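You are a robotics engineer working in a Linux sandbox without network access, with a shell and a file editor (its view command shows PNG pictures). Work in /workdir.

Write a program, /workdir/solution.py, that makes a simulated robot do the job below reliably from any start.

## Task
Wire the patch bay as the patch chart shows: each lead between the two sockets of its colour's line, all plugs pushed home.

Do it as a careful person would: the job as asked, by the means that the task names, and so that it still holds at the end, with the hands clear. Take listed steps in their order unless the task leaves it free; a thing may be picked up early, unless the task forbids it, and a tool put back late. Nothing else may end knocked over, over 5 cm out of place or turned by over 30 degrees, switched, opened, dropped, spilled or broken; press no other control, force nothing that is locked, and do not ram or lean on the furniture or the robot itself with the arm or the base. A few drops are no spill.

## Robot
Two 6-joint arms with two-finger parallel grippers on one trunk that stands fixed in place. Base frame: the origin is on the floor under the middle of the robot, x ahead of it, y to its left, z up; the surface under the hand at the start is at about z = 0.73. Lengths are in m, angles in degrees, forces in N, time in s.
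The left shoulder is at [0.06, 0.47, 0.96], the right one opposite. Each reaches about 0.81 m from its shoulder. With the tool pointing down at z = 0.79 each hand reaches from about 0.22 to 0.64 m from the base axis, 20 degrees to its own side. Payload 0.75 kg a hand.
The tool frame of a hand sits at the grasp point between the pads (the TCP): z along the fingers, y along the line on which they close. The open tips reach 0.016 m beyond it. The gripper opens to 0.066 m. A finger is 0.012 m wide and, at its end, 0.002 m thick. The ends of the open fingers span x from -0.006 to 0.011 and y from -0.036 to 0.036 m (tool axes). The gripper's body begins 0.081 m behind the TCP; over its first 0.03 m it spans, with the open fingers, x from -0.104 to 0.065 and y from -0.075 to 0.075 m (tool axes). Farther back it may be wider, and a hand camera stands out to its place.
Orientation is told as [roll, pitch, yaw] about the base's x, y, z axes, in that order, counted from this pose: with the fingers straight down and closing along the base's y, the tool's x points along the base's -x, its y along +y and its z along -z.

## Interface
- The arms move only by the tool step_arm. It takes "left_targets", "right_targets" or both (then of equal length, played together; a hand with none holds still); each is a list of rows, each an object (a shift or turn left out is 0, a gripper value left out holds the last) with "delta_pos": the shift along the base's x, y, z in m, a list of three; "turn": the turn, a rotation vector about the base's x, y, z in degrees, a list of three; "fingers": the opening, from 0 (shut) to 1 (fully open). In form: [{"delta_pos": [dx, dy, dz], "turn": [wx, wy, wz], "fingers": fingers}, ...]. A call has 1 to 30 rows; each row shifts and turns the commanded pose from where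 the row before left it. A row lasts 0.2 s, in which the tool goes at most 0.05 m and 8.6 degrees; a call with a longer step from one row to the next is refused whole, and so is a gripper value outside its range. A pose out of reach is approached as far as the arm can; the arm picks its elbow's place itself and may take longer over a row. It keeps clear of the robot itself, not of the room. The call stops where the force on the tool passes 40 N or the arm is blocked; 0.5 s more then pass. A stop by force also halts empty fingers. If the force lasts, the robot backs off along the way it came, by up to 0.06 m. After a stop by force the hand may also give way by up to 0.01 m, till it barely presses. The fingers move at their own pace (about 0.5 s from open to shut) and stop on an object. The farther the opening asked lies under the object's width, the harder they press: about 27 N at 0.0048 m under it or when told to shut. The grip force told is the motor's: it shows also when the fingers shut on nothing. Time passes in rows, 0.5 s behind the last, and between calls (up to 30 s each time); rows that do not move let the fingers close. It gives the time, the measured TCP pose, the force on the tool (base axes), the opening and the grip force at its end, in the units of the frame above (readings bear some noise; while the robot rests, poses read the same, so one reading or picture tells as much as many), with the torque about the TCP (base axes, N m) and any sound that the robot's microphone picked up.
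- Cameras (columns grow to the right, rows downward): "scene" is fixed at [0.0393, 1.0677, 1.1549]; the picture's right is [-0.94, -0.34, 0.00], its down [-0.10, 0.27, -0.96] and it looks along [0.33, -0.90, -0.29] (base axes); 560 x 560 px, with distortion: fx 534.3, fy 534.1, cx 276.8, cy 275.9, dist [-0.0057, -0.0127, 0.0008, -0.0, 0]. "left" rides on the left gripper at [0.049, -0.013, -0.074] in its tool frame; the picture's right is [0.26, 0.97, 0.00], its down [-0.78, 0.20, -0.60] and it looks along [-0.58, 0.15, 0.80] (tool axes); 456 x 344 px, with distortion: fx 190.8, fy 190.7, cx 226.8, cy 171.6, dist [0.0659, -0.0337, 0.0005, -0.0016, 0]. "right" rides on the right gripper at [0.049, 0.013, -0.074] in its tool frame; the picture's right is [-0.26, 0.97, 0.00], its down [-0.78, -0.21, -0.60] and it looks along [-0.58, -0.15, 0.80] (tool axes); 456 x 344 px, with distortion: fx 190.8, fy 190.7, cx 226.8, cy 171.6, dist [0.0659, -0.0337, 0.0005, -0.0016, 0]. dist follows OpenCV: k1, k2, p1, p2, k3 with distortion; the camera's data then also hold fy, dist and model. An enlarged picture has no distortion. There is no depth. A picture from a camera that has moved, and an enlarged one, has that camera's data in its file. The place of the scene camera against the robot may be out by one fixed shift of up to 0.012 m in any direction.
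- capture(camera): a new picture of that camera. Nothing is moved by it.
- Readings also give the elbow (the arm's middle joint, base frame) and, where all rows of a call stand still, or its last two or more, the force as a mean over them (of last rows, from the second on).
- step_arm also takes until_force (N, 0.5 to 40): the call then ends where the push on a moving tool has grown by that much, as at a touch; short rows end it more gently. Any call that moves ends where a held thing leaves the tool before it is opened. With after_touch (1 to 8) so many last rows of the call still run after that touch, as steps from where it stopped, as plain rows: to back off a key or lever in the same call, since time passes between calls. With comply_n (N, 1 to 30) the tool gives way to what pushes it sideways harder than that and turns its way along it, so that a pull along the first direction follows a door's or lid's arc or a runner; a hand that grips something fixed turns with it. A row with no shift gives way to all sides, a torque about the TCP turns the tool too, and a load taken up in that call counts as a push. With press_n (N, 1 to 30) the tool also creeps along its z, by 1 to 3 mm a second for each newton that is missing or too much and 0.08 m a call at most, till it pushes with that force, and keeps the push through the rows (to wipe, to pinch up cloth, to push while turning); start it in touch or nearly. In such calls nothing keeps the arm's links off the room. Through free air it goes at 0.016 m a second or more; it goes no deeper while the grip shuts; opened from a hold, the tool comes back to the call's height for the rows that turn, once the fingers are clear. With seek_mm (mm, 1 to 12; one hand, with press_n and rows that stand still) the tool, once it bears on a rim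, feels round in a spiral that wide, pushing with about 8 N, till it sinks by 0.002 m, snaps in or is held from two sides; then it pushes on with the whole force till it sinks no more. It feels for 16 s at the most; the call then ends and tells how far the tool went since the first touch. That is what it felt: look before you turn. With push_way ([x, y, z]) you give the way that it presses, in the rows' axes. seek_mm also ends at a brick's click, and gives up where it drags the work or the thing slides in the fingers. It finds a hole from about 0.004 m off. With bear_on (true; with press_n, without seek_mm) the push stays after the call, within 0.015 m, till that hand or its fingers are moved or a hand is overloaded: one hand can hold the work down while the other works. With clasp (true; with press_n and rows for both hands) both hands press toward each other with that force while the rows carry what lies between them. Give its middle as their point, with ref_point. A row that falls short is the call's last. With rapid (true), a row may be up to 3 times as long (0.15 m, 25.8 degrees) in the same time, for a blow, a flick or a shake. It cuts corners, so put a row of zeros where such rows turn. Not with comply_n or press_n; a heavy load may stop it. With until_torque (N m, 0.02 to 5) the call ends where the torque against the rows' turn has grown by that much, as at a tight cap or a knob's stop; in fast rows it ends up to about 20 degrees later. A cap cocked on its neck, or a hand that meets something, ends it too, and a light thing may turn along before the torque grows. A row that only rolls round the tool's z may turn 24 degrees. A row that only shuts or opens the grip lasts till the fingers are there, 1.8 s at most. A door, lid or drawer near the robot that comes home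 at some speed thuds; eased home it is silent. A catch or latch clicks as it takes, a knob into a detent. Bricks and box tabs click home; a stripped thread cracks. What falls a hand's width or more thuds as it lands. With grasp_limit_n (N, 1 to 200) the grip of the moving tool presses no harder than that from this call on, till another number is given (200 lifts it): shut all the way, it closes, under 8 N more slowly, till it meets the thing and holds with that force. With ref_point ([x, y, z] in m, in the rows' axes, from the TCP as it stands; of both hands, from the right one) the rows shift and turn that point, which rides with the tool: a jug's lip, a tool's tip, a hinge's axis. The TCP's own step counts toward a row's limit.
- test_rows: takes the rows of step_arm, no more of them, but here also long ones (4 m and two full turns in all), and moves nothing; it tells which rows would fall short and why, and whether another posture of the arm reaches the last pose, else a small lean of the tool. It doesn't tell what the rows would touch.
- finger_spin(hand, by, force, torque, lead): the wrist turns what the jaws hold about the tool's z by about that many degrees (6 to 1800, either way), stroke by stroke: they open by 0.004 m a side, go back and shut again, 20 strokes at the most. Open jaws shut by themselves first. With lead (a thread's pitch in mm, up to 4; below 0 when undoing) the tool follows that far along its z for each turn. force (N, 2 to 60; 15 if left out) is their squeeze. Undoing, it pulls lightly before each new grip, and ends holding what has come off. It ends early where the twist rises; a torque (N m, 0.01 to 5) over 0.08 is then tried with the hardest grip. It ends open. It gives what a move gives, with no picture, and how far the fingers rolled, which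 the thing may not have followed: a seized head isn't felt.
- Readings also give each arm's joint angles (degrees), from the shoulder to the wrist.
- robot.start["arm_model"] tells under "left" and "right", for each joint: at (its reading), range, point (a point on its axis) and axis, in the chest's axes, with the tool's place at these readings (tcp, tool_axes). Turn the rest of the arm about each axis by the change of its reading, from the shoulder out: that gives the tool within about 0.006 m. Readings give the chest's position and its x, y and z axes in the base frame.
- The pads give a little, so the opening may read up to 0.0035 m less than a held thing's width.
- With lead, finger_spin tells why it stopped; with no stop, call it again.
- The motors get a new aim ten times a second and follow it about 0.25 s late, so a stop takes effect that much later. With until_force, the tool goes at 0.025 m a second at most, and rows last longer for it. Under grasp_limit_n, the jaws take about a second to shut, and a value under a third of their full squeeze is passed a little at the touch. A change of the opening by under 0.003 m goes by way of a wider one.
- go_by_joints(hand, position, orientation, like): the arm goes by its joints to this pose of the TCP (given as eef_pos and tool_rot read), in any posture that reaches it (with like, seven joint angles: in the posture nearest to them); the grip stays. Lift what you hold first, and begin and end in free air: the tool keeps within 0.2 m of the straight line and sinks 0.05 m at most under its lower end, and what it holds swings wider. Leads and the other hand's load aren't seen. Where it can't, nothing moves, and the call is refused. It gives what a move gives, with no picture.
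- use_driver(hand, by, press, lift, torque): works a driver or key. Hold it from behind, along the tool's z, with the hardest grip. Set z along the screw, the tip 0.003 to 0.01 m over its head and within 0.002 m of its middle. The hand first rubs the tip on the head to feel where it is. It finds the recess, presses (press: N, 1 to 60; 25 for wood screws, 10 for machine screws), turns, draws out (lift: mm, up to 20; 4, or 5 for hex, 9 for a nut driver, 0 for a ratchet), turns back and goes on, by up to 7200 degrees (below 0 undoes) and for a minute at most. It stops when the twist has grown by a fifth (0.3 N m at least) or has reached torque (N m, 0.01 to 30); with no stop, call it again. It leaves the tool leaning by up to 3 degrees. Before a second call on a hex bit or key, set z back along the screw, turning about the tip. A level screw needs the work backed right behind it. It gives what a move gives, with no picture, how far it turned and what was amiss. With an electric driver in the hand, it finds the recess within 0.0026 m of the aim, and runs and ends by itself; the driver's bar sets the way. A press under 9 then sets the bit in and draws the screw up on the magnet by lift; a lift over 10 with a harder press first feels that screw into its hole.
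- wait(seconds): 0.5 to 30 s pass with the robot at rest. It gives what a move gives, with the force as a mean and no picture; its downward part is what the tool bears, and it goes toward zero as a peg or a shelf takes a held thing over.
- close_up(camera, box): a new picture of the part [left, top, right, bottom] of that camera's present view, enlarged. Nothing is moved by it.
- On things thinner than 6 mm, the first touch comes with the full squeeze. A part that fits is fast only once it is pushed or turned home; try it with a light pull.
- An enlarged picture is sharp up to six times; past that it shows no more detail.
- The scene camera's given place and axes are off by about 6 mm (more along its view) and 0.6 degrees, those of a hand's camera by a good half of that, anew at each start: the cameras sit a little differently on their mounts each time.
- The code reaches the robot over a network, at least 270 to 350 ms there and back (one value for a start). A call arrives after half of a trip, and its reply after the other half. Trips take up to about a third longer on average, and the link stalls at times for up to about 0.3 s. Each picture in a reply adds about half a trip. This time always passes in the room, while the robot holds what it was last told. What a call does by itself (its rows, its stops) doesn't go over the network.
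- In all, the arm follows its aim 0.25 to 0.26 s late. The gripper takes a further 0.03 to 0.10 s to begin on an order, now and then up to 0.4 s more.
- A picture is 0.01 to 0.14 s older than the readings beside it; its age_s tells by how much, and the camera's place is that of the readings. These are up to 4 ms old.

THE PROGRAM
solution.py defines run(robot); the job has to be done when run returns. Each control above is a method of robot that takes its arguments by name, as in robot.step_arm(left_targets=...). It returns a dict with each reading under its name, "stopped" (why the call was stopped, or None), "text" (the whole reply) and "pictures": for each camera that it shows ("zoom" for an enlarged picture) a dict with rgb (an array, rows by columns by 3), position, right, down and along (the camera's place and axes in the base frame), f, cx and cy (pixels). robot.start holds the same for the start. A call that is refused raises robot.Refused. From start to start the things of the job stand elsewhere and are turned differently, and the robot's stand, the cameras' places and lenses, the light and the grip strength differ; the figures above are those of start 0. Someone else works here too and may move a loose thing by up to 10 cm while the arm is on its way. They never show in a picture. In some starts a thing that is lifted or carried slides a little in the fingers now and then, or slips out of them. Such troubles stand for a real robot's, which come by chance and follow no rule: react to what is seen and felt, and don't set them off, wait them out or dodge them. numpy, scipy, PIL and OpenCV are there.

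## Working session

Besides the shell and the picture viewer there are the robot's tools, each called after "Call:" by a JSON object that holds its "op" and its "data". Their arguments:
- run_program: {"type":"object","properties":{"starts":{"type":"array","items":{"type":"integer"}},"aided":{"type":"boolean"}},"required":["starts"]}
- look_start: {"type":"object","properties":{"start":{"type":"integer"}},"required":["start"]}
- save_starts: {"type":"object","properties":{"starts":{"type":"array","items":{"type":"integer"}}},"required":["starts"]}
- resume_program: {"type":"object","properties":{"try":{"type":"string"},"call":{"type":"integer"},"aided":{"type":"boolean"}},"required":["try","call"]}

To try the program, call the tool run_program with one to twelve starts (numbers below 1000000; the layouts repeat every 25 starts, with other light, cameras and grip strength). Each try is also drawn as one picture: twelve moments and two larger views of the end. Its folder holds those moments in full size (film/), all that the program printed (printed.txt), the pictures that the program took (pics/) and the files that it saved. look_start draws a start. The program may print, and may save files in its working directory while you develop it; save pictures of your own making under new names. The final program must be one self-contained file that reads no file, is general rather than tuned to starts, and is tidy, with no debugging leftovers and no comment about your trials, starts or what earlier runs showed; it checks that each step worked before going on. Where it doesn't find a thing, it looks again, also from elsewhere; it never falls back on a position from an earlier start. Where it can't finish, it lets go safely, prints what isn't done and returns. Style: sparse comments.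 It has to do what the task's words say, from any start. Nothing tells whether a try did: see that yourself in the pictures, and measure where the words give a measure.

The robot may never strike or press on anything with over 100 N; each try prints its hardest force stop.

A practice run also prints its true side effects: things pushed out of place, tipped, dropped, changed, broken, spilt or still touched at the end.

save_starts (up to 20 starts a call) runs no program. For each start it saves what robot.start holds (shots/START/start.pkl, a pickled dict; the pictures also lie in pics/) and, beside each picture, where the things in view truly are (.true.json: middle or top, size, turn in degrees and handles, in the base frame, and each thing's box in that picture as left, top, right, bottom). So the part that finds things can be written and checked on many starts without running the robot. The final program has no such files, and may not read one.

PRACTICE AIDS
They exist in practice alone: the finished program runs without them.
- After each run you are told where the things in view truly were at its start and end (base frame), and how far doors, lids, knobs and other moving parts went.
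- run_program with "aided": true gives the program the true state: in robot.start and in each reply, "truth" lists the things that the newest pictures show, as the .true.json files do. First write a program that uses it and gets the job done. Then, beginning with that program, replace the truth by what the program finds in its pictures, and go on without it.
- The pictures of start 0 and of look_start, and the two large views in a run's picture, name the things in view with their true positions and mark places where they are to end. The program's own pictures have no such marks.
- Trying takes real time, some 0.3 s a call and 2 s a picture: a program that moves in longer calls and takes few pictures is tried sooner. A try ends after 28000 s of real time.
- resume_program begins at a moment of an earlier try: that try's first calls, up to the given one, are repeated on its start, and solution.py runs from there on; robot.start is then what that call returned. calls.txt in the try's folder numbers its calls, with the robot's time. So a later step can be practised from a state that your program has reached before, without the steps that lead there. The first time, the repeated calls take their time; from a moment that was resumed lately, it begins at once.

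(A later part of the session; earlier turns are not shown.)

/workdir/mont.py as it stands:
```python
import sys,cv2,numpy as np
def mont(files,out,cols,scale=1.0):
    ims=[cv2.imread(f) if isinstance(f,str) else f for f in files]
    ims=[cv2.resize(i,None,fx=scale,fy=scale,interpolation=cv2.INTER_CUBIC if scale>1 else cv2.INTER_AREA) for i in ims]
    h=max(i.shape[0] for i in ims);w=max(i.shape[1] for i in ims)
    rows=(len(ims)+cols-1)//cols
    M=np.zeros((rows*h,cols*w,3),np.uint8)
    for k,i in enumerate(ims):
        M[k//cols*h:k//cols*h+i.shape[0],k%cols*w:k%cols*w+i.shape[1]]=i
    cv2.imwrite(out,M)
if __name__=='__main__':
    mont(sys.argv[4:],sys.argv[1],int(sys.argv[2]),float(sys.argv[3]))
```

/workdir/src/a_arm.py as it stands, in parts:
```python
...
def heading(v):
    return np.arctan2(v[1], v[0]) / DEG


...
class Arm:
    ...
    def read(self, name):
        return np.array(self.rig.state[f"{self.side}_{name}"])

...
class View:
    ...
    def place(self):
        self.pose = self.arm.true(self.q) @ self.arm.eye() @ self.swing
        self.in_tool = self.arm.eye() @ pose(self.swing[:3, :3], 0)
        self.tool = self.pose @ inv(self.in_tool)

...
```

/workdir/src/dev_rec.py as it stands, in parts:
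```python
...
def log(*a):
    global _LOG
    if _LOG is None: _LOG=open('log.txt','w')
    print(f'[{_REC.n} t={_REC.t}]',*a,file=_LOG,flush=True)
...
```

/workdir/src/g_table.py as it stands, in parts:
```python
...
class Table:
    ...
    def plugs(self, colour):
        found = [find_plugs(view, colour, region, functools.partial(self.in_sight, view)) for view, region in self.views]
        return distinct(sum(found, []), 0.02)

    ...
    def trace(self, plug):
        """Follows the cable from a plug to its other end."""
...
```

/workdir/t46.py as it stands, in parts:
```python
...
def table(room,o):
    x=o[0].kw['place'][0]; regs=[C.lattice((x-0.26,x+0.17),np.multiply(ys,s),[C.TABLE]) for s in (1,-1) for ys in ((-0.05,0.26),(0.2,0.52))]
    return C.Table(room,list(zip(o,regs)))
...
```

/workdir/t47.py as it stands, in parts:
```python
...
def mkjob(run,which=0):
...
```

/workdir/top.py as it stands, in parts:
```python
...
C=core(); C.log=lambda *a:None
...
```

View /workdir/v/a.png

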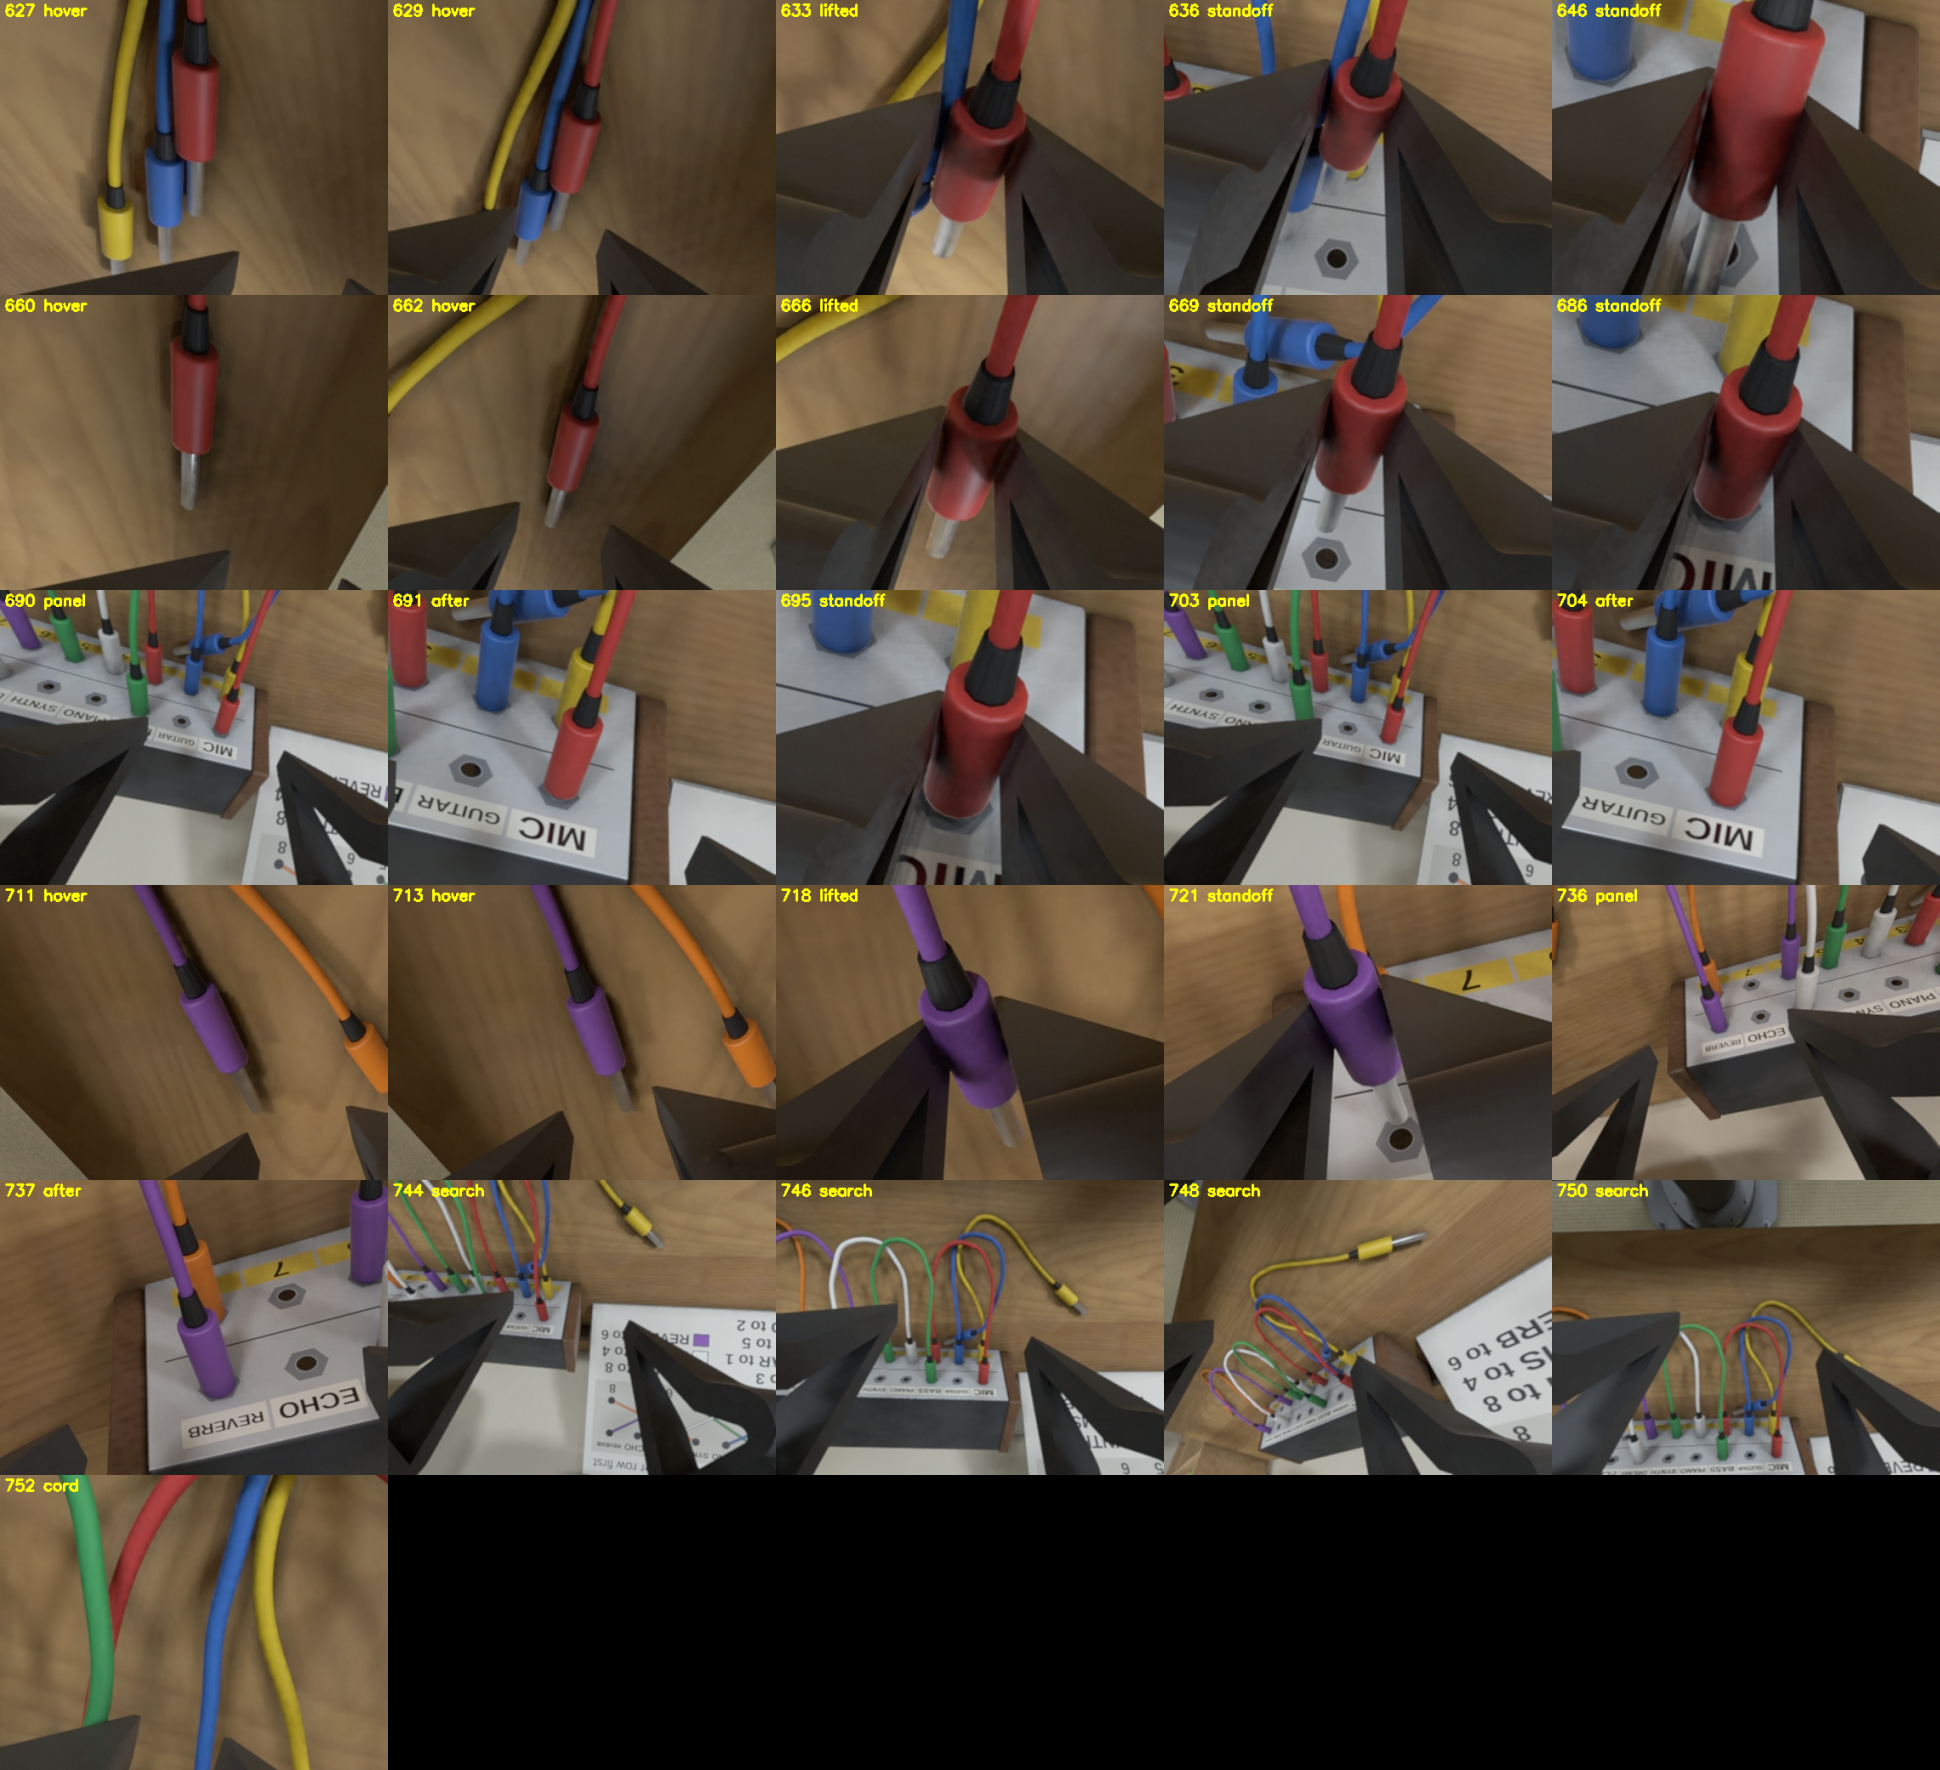

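```bash
cd /workdir && python3 sumlog.py 014 2 4 13 20 1 6 14 | sed -E 's/pc snap seat\[[^]]*\] [0-9.]+ [0-9.]+/ok/g; s/ -0\.05[0-9]\]/]/' | awk '/^##/{printf "\n%s\n",$0; next} {sub(/^ *[0-9]+ +[0-9]+ /,"",$0); printf "%s | ",$0}'
```

```text
## runs/014_start1
 (covered red by orange) | orange shift aside L 15 0 0 1 25 [-0.16 0.49] -90 : | red shift aside L 0 0 0 8 0 [-0.07 0.55] -90 : | purple shift aside R 0 180 0 15 0 [-0.05 -0.49] 90 : | blue shift aside R 17 0 0 12 25 [-0.17 -0.55] 90 : | yellow shift aside R 1 0 0 22 25 [-0.15 -0.49] 90 : | white shift aside L 0 0 0 6 25 [-0.08 0.49] -90 : | orange shift aside middle L 2 0 0 0 0 [-0.17 -0.05] 60 : | orange 7 R 13 30 0 : ok | yellow shift aside middle R 5 180 -15 0 0 [-0.15 0.09] -60 : | yellow 0 L 5 22 0 : ok | blue shift aside middle R 2 180 0 17 0 [-0.16 0.05] -60 : | blue 1 L 8 30 0 : ok | white shift middle L 5 0 -15 18 0 [-0.15 -0.09] 60 : | white shift aside R 0 180 0 1 0 [-0.16 -0.51] 90 : | purple 5 R -2 22 0 : p p ok | red 2 L 2 22 0 : ok | white 3 R 3 22 0 : p ok | green 4 L 7 22 0 : ok | green 10 L -1 22 0 : p ok | white 13 R 3 22 0 : p ok | red 8 L 2 22 0 : ok | purple 15 R -2 22 0 : ok | blue 11 L 1 22 0 : ok | yellow 9 L 14 22 0 : ok | orange 12 R 7 22 0 : ok | setbacks {'orange': 0, 'yellow': 0, 'blue': 0, 'purple': 0, 'red': 0, 'white': 0, 'green': 0} | 
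## runs/014_start13
yellow shift aside R 1 0 0 1 25 [-0.16 -0.51] 90 : | blue shift aside R 8 0 0 19 25 [-0.06 -0.49] 90 : (covered red by orange) | orange shift aside L 0 180 0 1 25 [-0.16 0.51] -90 : | red shift aside L 0 180 0 6 0 [-0.08 0.55] -90 : | white shift aside L 0 180 0 25 25 [-0.09 0.49] -90 : | orange shift aside middle L 0 180 0 0 0 [-0.15 -0.05] 75 : | orange 7 R 13 30 0 : ok | orange fan R 3 22 0 : SETDOWN | yellow shift aside middle R 6 0 -15 3 0 [-0.16 0.09] -60 : | yellow 0 L 7 22 0 : ok | blue shift aside middle R 0 0 0 11 0 [-0.17 0.05] -60 : | blue 1 L 8 22 0 : ok | white shift middle L 1 0 0 19 0 [-0.15 0.01] 60 : | white shift aside R 0 180 0 0 0 [-0.07 -0.49] 90 : !white cable is not where it was | white shift aside R 8 180 0 0 0 [-0.07 -0.49] 90 : !fingers did not close well on white cable | purple 5 R 24 22 -10 : p ok | red 2 L 1 22 0 : ok | white shift aside middle R 16 0 15 4 0 [-0.05 -0.49] 90 : !fingers did not close well on white cable | white shift aside middle R 13 0 15 4 0 [-0.05 -0.49] 90 : | white 3 R 13 22 0 : ok | green 4 L 6 22 0 : ok | green 10 L -2 22 0 : pc STOP(stopped in row 4 (left hand): the) snap seat[-15. 0.] 0.98 0.81 | white 13 R 12 22 0 : ok | red 8 L 15 22 0 : ok | purple 15 R 2 22 0 : ok | blue 11 L 26 22 0 : !blue plug is not in fingers | blue 11 L 30 22 -10 : ok | yellow 9 L 19 22 -10 : ok | orange 12 R 7 22 0 : ok | setbacks {'orange': 0, 'yellow': 0, 'blue': 0, None: 2, 'purple': 0, 'red': 0, 'white': 0, 'green': 0} | 
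## runs/014_start14
yellow shift aside R 11 180 -15 7 25 [-0.15 -0.53] 90 : | red shift aside L 0 180 0 4 0 [-0.07 0.55] -90 : | blue shift aside R 0 180 0 25 25 [-0.04 -0.49] 90 : | green shift aside L 9 180 0 17 0 [-0.05 0.49] -90 : | white shift aside L 0 0 0 25 0 [-0.16 0.55] -90 : | orange shift aside middle L 0 0 0 0 0 [-0.15 -0.13] 75 : | orange 7 R 7 22 0 : ok | yellow shift aside middle R 11 180 0 15 0 [-0.15 -0.01] -60 : | yellow 0 L 10 22 0 : ok | blue shift aside middle R 1 180 0 22 0 [-0.16 0.01] -60 : | blue 1 L 3 22 0 : ok | purple 5 R 36 15 -20 : ok (covered red by green) | green shift aside L 10 180 0 33 0 [-0.04 0.49] -90 : (covered red by green) | green shift aside L 0 0 0 26 0 [-0.12 0.49] -90 : (covered red by green) | green shift aside L 19 180 0 26 0 [-0.05 0.49] -90 : STOP(stopped in row 1 (left hand): the) (covered red by green) | red 2 L 40 22 0 : ok | white 3 L 1 22 0 : ok | green 4 L -2 22 0 : ok | green 10 L 0 22 0 : ok | white 13 L -2 22 0 : pc STOP(stopped in row 4 (left hand): the) seat[-14.5 0.5] 0.86 0.47 | red 8 L -2 22 0 : ok | purple 15 R 6 22 0 : ok | blue 11 L -3 22 0 : ok | yellow 9 L 17 22 0 : ok | orange 12 R 18 22 0 : p pc ok | setbacks {'orange': 0, 'yellow': 0, 'blue': 0, 'purple': 0, 'red': 0, 'white': 0, 'green': 0} | 
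## runs/014_start2
green shift aside L 4 0 0 2 25 [-0.08 0.49] -90 : | yellow shift aside R 1 0 0 0 25 [-0.07 -0.49] 90 : | red shift aside L 0 0 0 9 0 [-0.17 0.55] -90 : | blue shift aside R 5 0 15 2 25 [-0.16 -0.55] 90 : (covered white by orange) | orange shift aside L 16 0 0 35 25 [-0.05 0.55] -90 : | white shift aside R 20 180 -15 8 0 [-0.15 -0.49] 90 : | orange shift aside middle L 0 0 0 0 0 [-0.17 0.05] 60 : | orange 7 R 15 22 0 : ok | yellow shift aside middle R 1 0 0 np.float644.324745077610714e-06 0 [-0.16 0.13] -75 : | yellow 0 L 15 30 0 : p p ok (covered blue by white) | white shift aside R 0 0 0 4 0 [-0.07 -0.49] 90 : | blue shift aside middle R 1 0 0 11 0 [-0.18 0.15] -60 : | blue 1 L 14 22 0 : p p ok | green shift middle L 1 0 0 32 0 [-0.15 0.09] 90 : | green shift aside R 16 180 0 20 0 [-0.16 -0.37] -90 : !green lead cannot be moved | purple 5 R 13 22 -10 : ok | red 2 L 11 22 0 : ok | white 3 R -4 22 0 : ok | green 4 R 16 22 -20 : ok | green 10 R 12 22 0 : pc ok | white 13 R 3 22 0 : ok | red 8 L -2 22 0 : ok | purple 15 R 11 22 0 : ok | blue 11 R 34 30 0 : p ok | yellow 9 L 22 22 0 : ok | orange 12 R 13 22 0 : ok | setbacks {'orange': 0, 'yellow': 0, 'blue': 0, None: 1, 'purple': 0, 'red': 0, 'white': 0, 'green': 0} | 
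## runs/014_start20
red shift aside L 0 0 0 10 0 [-0.05 0.55] -90 : | yellow shift aside R 0 180 0 2 25 [-0.16 -0.49] 90 : | blue shift aside R 6 0 15 22 25 [ 0. -0.49] 90 : (covered white by blue) | blue shift aside R 7 0 15 27 25 [-0.03 -0.49] 90 : (covered white by blue) | blue shift aside R 1 0 0 22 25 [-0.06 -0.49] 90 : | green shift aside L 5 0 15 13 0 [ 0. 0.49] -90 : | white shift aside L 0 0 0 18 0 [-0.16 0.55] -90 : | orange shift aside middle L 0 180 0 0 0 [-0.17 -0.07] 60 : | orange 7 R 3 22 0 : ok | yellow shift aside middle R 18 180 15 0 0 [-0.18 0.09] -45 : | yellow 0 L 3 22 0 : ok | blue shift aside middle R 0 0 0 20 0 [-0.14 0.03] -75 : | blue 1 L 12 22 0 : ok | purple 5 R 25 22 -10 : SETDOWN | purple 5 R 1 22 0 : ok (covered red by green) | green shift aside L 8 180 0 10 0 [-0.16 0.49] -90 : | red 2 L 1 22 0 : ok (covered white by green) | green shift aside L 0 180 0 6 0 [-0.04 0.49] -90 : | white 3 L 1 22 0 : ok | green 4 L 14 22 -10 : ok | green 10 L 98 -15 -10 : SETDOWN | green 10 L 8 22 0 : ok | white 13 R 4 22 0 : ok | red 8 L 11 22 0 : ok | purple 15 R 8 22 0 : ok | blue 11 L 12 22 0 : SETDOWN | blue 11 L -3 22 0 : ok | yellow 9 L 13 22 0 : ok | orange 12 R 11 22 0 : ok | setbacks {'orange': 0, 'yellow': 0, 'blue': 0, 'purple': 0, 'red': 0, 'white': 0, 'green': 0} | 
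## runs/014_start4
yellow shift aside R 0 0 0 4 25 [-0.16 -0.53] 90 : | red shift aside L 1 180 0 3 0 [-0.07 0.55] -90 : | green shift aside L 8 0 0 6 0 [-0.16 0.55] -90 : | blue shift aside R 4 0 15 4 25 [ 0. -0.49] 90 : | white shift aside L 0 0 0 8 0 [-0.08 0.49] -90 : | orange shift aside middle L 0 0 0 0 0 [-0.16 -0.11] 75 : STOP(stopped in row 1 (left hand): the) | orange 7 R 9 22 0 : ok | yellow shift aside middle R 7 0 -15 9 0 [-0.15 -0.01] -60 : | yellow 0 L 13 30 0 : ok | blue shift aside middle R 21 0 15 6 0 [-0.15 -0.01] -60 : | blue 1 L 11 30 0 : ok | purple 5 R 44 15 -20 : ok (covered red by white) | white shift aside L 0 0 0 10 0 [-0.16 0.49] -90 : STOP(stopped in row 1 (left hand): the) | red 2 L -3 22 0 : ok | white 3 L -1 22 0 : ok | green 4 L 1 22 0 : ok | green 10 L -2 22 0 : ok | white 13 L 2 22 0 : ok | red 8 L 0 22 0 : ok | purple 15 R -2 22 0 : p ok | blue 11 L -3 22 0 : pc pc ok | yellow 9 L 12 22 0 : ok | orange 12 R 17 22 0 : pc STOP(stopped in row 4 (right hand): th) snap seat[-14.5 0. ] 0.97 0.81 | setbacks {'orange': 0, 'yellow': 0, 'blue': 0, 'purple': 0, 'red': 0, 'white': 0, 'green': 0} | 
## runs/014_start6
yellow shift aside R 7 180 0 2 25 [-0.16 -0.51] 90 : | green shift aside L 0 180 0 2 0 [-0.07 0.55] -90 : | blue shift aside R 1 0 0 9 25 [-0.05 -0.49] 90 : | red shift aside L 0 180 0 11 0 [-0.08 0.49] -90 : | white shift aside L 5 0 15 22 25 [ 0. 0.49] -90 : | orange shift aside middle L 0 0 0 0 0 [-0.13 -0.03] 90 : | orange 7 R 11 22 0 : ok | yellow shift aside middle R 13 180 15 6 0 [-0.17 0.09] -60 : !yellow cable cannot be pinched there | yellow shift aside middle R 9 180 0 15 0 [-0.18 0.05] -60 : | yellow 0 L 7 22 0 : ok | blue shift aside middle R 0 0 0 15 0 [-0.16 0.05] -60 : | blue 1 L 13 22 0 : ok | white shift middle L 15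 0 15 18 0 [-0.2 -0.11] 45 : | white shift aside R 0 0 0 0 0 [-0.07 -0.49] 90 : | purple 5 R 32 15 -20 : SETDOWN | purple 5 R 3 22 0 : ok | red 2 L -1 22 0 : ok | white 3 R 11 22 0 : p ok | green 4 L 6 22 0 : ok | green 10 L -2 22 0 : ok | white 13 R 12 22 0 : ok | red 8 L 14 22 0 : SETDOWN | red 8 L -5 22 0 : ok | purple 15 R 2 22 0 : ok | blue 11 L -2 22 0 : p ok | yellow 9 L 14 22 0 : ok | orange 12 R 4 22 0 : ok | setbacks {'orange': 0, 'yellow': 0, 'blue': 0, 'purple': 0, 'red': 0, 'white': 0, 'green': 0} | 
```

```bash
cd /workdir && cat > t57.py <<'E'
import re,glob,sys,collections,numpy as np
np.set_printoptions(precision=1,suppress=True,linewidth=200)
B=collections.defaultdict(list)
for d in sorted(glob.glob(f'runs/{sys.argv[1]}_start*')):
    s=open(d+'/log.txt').read(); seen=set()
    for c,o in re.findall(r'berth (\w+) \[array\(\[([^\]]*)\]',s):
        if c not in seen: seen.add(c); B[c].append([round(float(v)) for v in o.split(',')])
    print(d[5:],'shut',' '.join(f'{float(v)*1e4:.0f}' for v in re.findall(r'\] shut \S+ (\S+)',s)),'| pinch',' '.join(f'{float(v)*1e4:.0f}' for v in re.findall(r'pinch up (\S+)',s)))
for c in B: print(c,B[c],np.median(B[c],0))
E
python3 t57.py 014; python3 top.py v/a.png 3 014_start{2,4,13,20,1,6,14,0,8}:L >/dev/null 2>&1; python3 - <<'E'
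import cv2
im=cv2.imread('/workdir/v/a.png'); print(im.shape); h,w=im.shape[:2]
import numpy as np
W=w//3; im=np.hstack([im[:,k*W+W//5:k*W+4*W//5] for k in range(3)]); cv2.imwrite('/workdir/v/a.png',im)
E
```

```text
014_start0 shut 121 125 124 121 121 123 120 120 122 122 | pinch 14 28 30 31 35 32 28 31 29 36
014_start1 shut 125 120 122 117 125 121 126 123 121 126 120 122 122 119 | pinch 22 33 30 29 29 25 29 25 26 26 26
014_start10 shut 124 120 122 125 123 123 122 123 124 121 123 123 123 144 123 123 124 121 123 124 | pinch 31 30 37 33 33 26 26 32 30 21 12 0 0 17
014_start13 shut 121 124 120 119 122 123 119 120 123 122 122 123 122 124 122 121 | pinch 29 28 32 27 31 27 32 30 20 0 58 30
014_start14 shut 123 124 121 121 122 123 124 123 121 121 122 122 122 122 | pinch 35 26 27 31 30 28 29 29 21 25 23
014_start16 shut 120 124 121 125 | pinch 33 30 30 28 27 29 33
014_start2 shut 124 117 122 124 122 122 118 125 123 124 124 125 124 124 | pinch 30 31 31 34 29 32 28 31 28 30 31 25
014_start20 shut 121 123 122 122 117 120 124 121 123 119 121 121 121 124 124 120 122 | pinch 24 27 30 33 27 31 29 29 31 27 24 23
014_start4 shut 121 124 121 121 122 125 119 124 121 123 123 123 122 121 | pinch 29 25 25 30 29 33 33 31 29
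014_start6 shut 120 120 123 122 119 122 120 122 121 124 125 123 123 124 125 124 | pinch 29 31 29 24 35 29 31 31 32 26
014_start8 shut 125 124 125 122 123 120 122 125 124 122 | pinch 30 36 37 32 31 36 29 31 29 30
014_start9 shut 120 121 122 120 122 126 122 | pinch 31 29 30 34 33 33 30 31 28 33 0 27 32
orange [[-25, -10], [-6, -8], [-9, -1], [-26, -8], [-13, -6], [-15, -9], [-14, -5], [-16, -6], [-18, -16], [-19, -10], [-8, -3]] [-15.  -8.]
yellow [[6, 0], [7, -1], [-16, 10], [-8, 4], [11, -2], [-8, 5], [-13, 2], [-13, 9], [20, 12], [-4, 0], [-16, 5], [-24, 5]] [-8.   4.5]
blue [[17, 2], [15, 27], [-7, 0], [4, 5], [13, 13], [13, 6], [20, 20], [18, 21], [13, 8], [3, 4], [15, 22], [6, 18]] [13.  10.5]
purple [[26, -15], [18, -20], [11, -22], [12, 4], [27, -2], [0, 0], [18, 2], [13, -5], [22, -15], [10, -18], [12, 10]] [13. -5.]
red [[6, 23], [5, 10], [0, -10], [17, 14], [14, 15], [13, -7], [24, 15], [15, 18], [10, 2], [0, -2], [18, 14]] [13. 14.]
(1050, 3000, 3)
```

View /workdir/v/a.png

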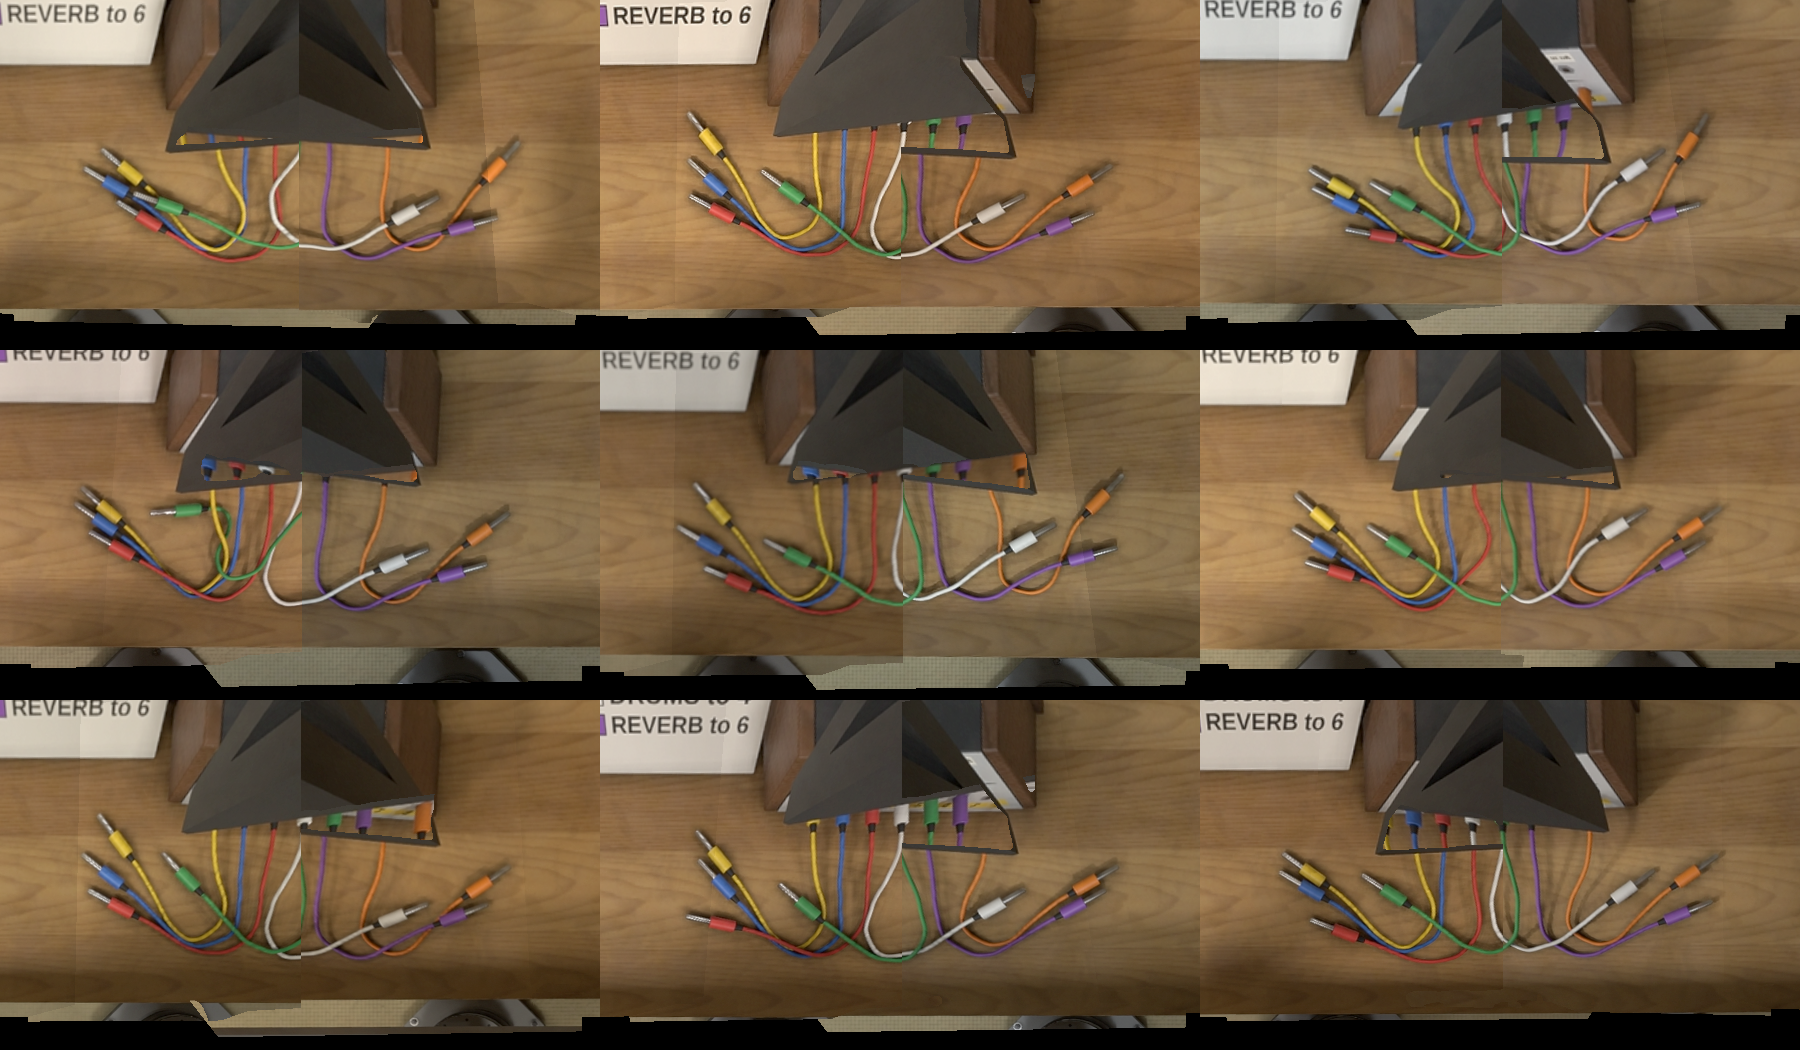

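```bash
cd /workdir && python3 t42.py 014_start14:0-6 014_start20:0-8 014_start6:5-6 014_start1:6-7 014_start2:6-7 014_start13:5-6
```

```text
(no output)
```

View /workdir/v/a.png

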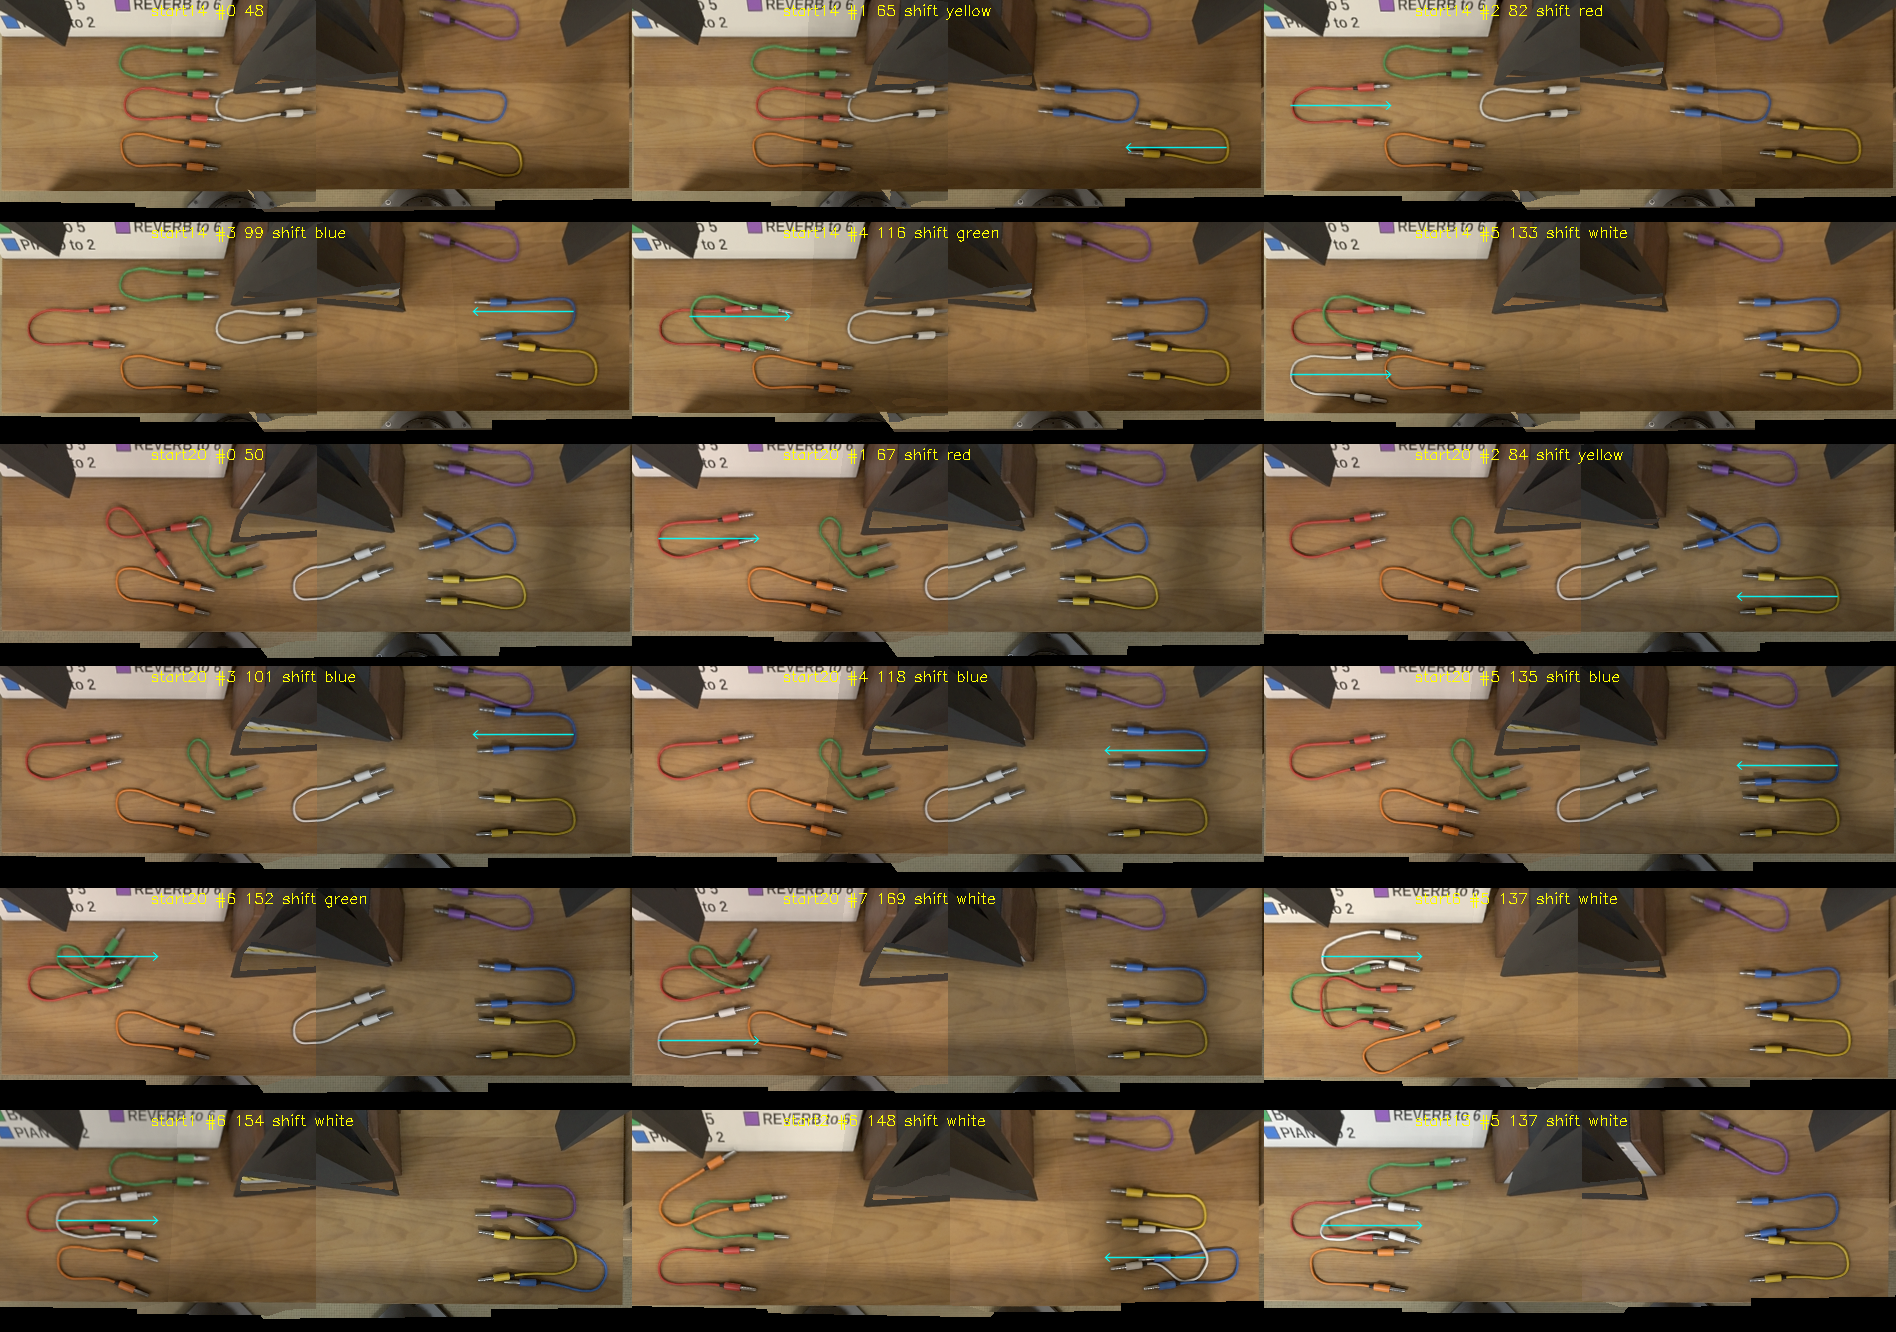

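```bash
cd /workdir && grep -h -B2 -A3 "stopped in row 1 " runs/014_start{4,10,14}/log.txt | cut -c1-200 | head -30; grep -h "pinch down" runs/014_start*/log.txt | sed -E 's/.*down//; s/[][]//g' | awk '{printf "%.1f/%.0f ", $3,$6}'; echo; cat > t58.py <<'E'
from t47 import *
job=mkjob('014_start20',101)
for c in ('white','blue'):
    for p in job.table.plugs(c): print(c,p.centre-job.bay.place[:3],round(C.heading(p.axis)),round(float(p.score),2),round(job.table.trace(p).score,2))
E
python3 t58.py
```

```text
[133 t=289.1] cord 1.5 -5.0 0.98
[134 t=291.8] pinch down [ 0.907  1.15  -2.941] [-12.5   3.   33. ]
[135 t=292.9]    step_arm stopped in row 1 (left hand): the force on the tool passed its limit at 40 N (the readings are from after the stop); the commanded pose is now the measured one []
[137 t=295.2] pinched 4.505828388718158 0.0034
[138 t=296.4] pinch up 0.0033
[153 t=331.2] plugs orange [(array([-0.154,  0.034]), 82, 0.77), (array([-0.078,  0.006]), 66, 0.73)]
--
[333 t=738.9] cord -1.5 5.0 0.99
[334 t=744.1] pinch down [-1.88  -2.967 -3.864] [-9.9 -0.2 15.6]
[335 t=746.1]    step_arm stopped in row 1 (left hand): the force on the tool passed its limit at 40 N (the readings are from after the stop); the commanded pose is now the measured one []
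[337 t=750.1] pinched 4.605371111287115 0.0029
[338 t=752.3] pinch up 0.0029
[350 t=778.9] berth purple [array([13.035, -4.8  ])]
--
[86 t=171.8] cord 1.5 0.0 0.98
[87 t=174.7] pinch down [-1.945  0.315 -2.991] [-11.8   3.8  28.6]
[88 t=175.8]    step_arm stopped in row 1 (left hand): the force on the tool passed its limit at 40 N (the readings are from after the stop); the commanded pose is now the measured one []
[90 t=178.0] pinched 5.195129180294411 0.0037
[91 t=179.2] pinch up 0.0037
[103 t=199.6] ===== yellow shift ('aside',) right 0 0 0 (np.float64(0.21482315361502236), 25, array([-0.07 , -0.49 , -0.054]), np.float64(90.0))
--
[365 t=818.9] cord 0.0 5.0 1.0
[366 t=821.9] pinch down [ 0.437  0.524 -2.141] [-7.8 -1.5 18.2]
[367 t=823.0]    step_arm stopped in row 1 (left hand): the force on the tool passed its limit at 40 N (the readings are from after the stop); the commanded pose is now the measured one []
[369 t=825.4] pinched 4.036158832875003 0.0023
[370 t=826.8] pinch up 0.0023
[382 t=847.0] berth purple [array([26.276, -1.288])]
-3.1/19 0.0/11 -0.5/24 -0.1/10 -2.2/4 -0.4/9 -1.6/4 -0.3/4 -1.2/4 -2.7/10 -2.5/9 -3.1/12 0.6/7 0.0/6 -0.1/7 -2.4/9 -3.3/23 0.2/17 -0.5/5 -4.7/12 -0.9/7 -2.8/22 -3.4/12 -3.0/29 -2.5/23 -2.9/14 -3.0/20 -3.1/18 -3.1/12 -3.1/14 -1.4/5 -3.0/10 -3.0/12 -9.6/13 -5.2/15 -1.6/13 -1.4/6 -1.0/12 -1.3/12 -1.5/7 -0.8/14 -2.7/13 -2.1/6 -0.9/14 -6.2/10 -2.7/6 -5.8/8 -1.9/11 -1.9/10 -1.5/13 -2.5/11 -2.2/8 -1.5/21 -1.6/14 -1.4/5 -2.7/10 -2.5/18 -2.1/18 -1.3/15 -2.2/11 -0.9/4 -1.7/10 -1.7/7 0.5/6 -0.0/4 -2.3/6 -0.5/7 -2.0/8 -1.8/5 -2.4/14 -5.2/4 -1.9/13 -0.4/4 -0.0/8 -0.2/4 -2.4/7 -3.7/10 -1.0/7 -0.2/8 -0.9/6 -0.2/6 -0.4/3 -1.5/10 -1.6/6 -0.9/13 -0.6/9 0.3/6 -0.5/6 -0.5/11 -3.3/21 -3.4/16 -3.8/10 -3.5/21 -3.1/16 -2.9/33 -4.0/20 -4.2/12 -3.9/16 -0.7/16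 -2.6/10 -0.8/11 -2.5/8 -2.6/10 -2.7/21 -2.6/16 0.0/4 -4.0/9 -2.3/9 -1.0/9 -0.8/4 -2.9/5 -0.4/3 -0.9/4 -1.1/18 1.2/3 0.4/3 -1.5/7 -1.3/8 -1.6/7 -1.5/16 -1.4/6 -2.2/8 -1.7/6 -1.8/16 -1.2/14 -0.9/7 -1.3/13 -1.5/7 -0.1/7 -2.2/7 -1.7/8 
white [-0.121 -0.104 -0.049] 111 0.77 -0.17
white [-0.079 -0.089 -0.049] 110 0.76 -0.11
white [-0.09  -0.051 -0.049] 110 0.47 -0.08
blue [-0.028 -0.351 -0.049] 96 0.9 0.96
blue [ 0.043 -0.355 -0.049] 84 0.86 0.96
```

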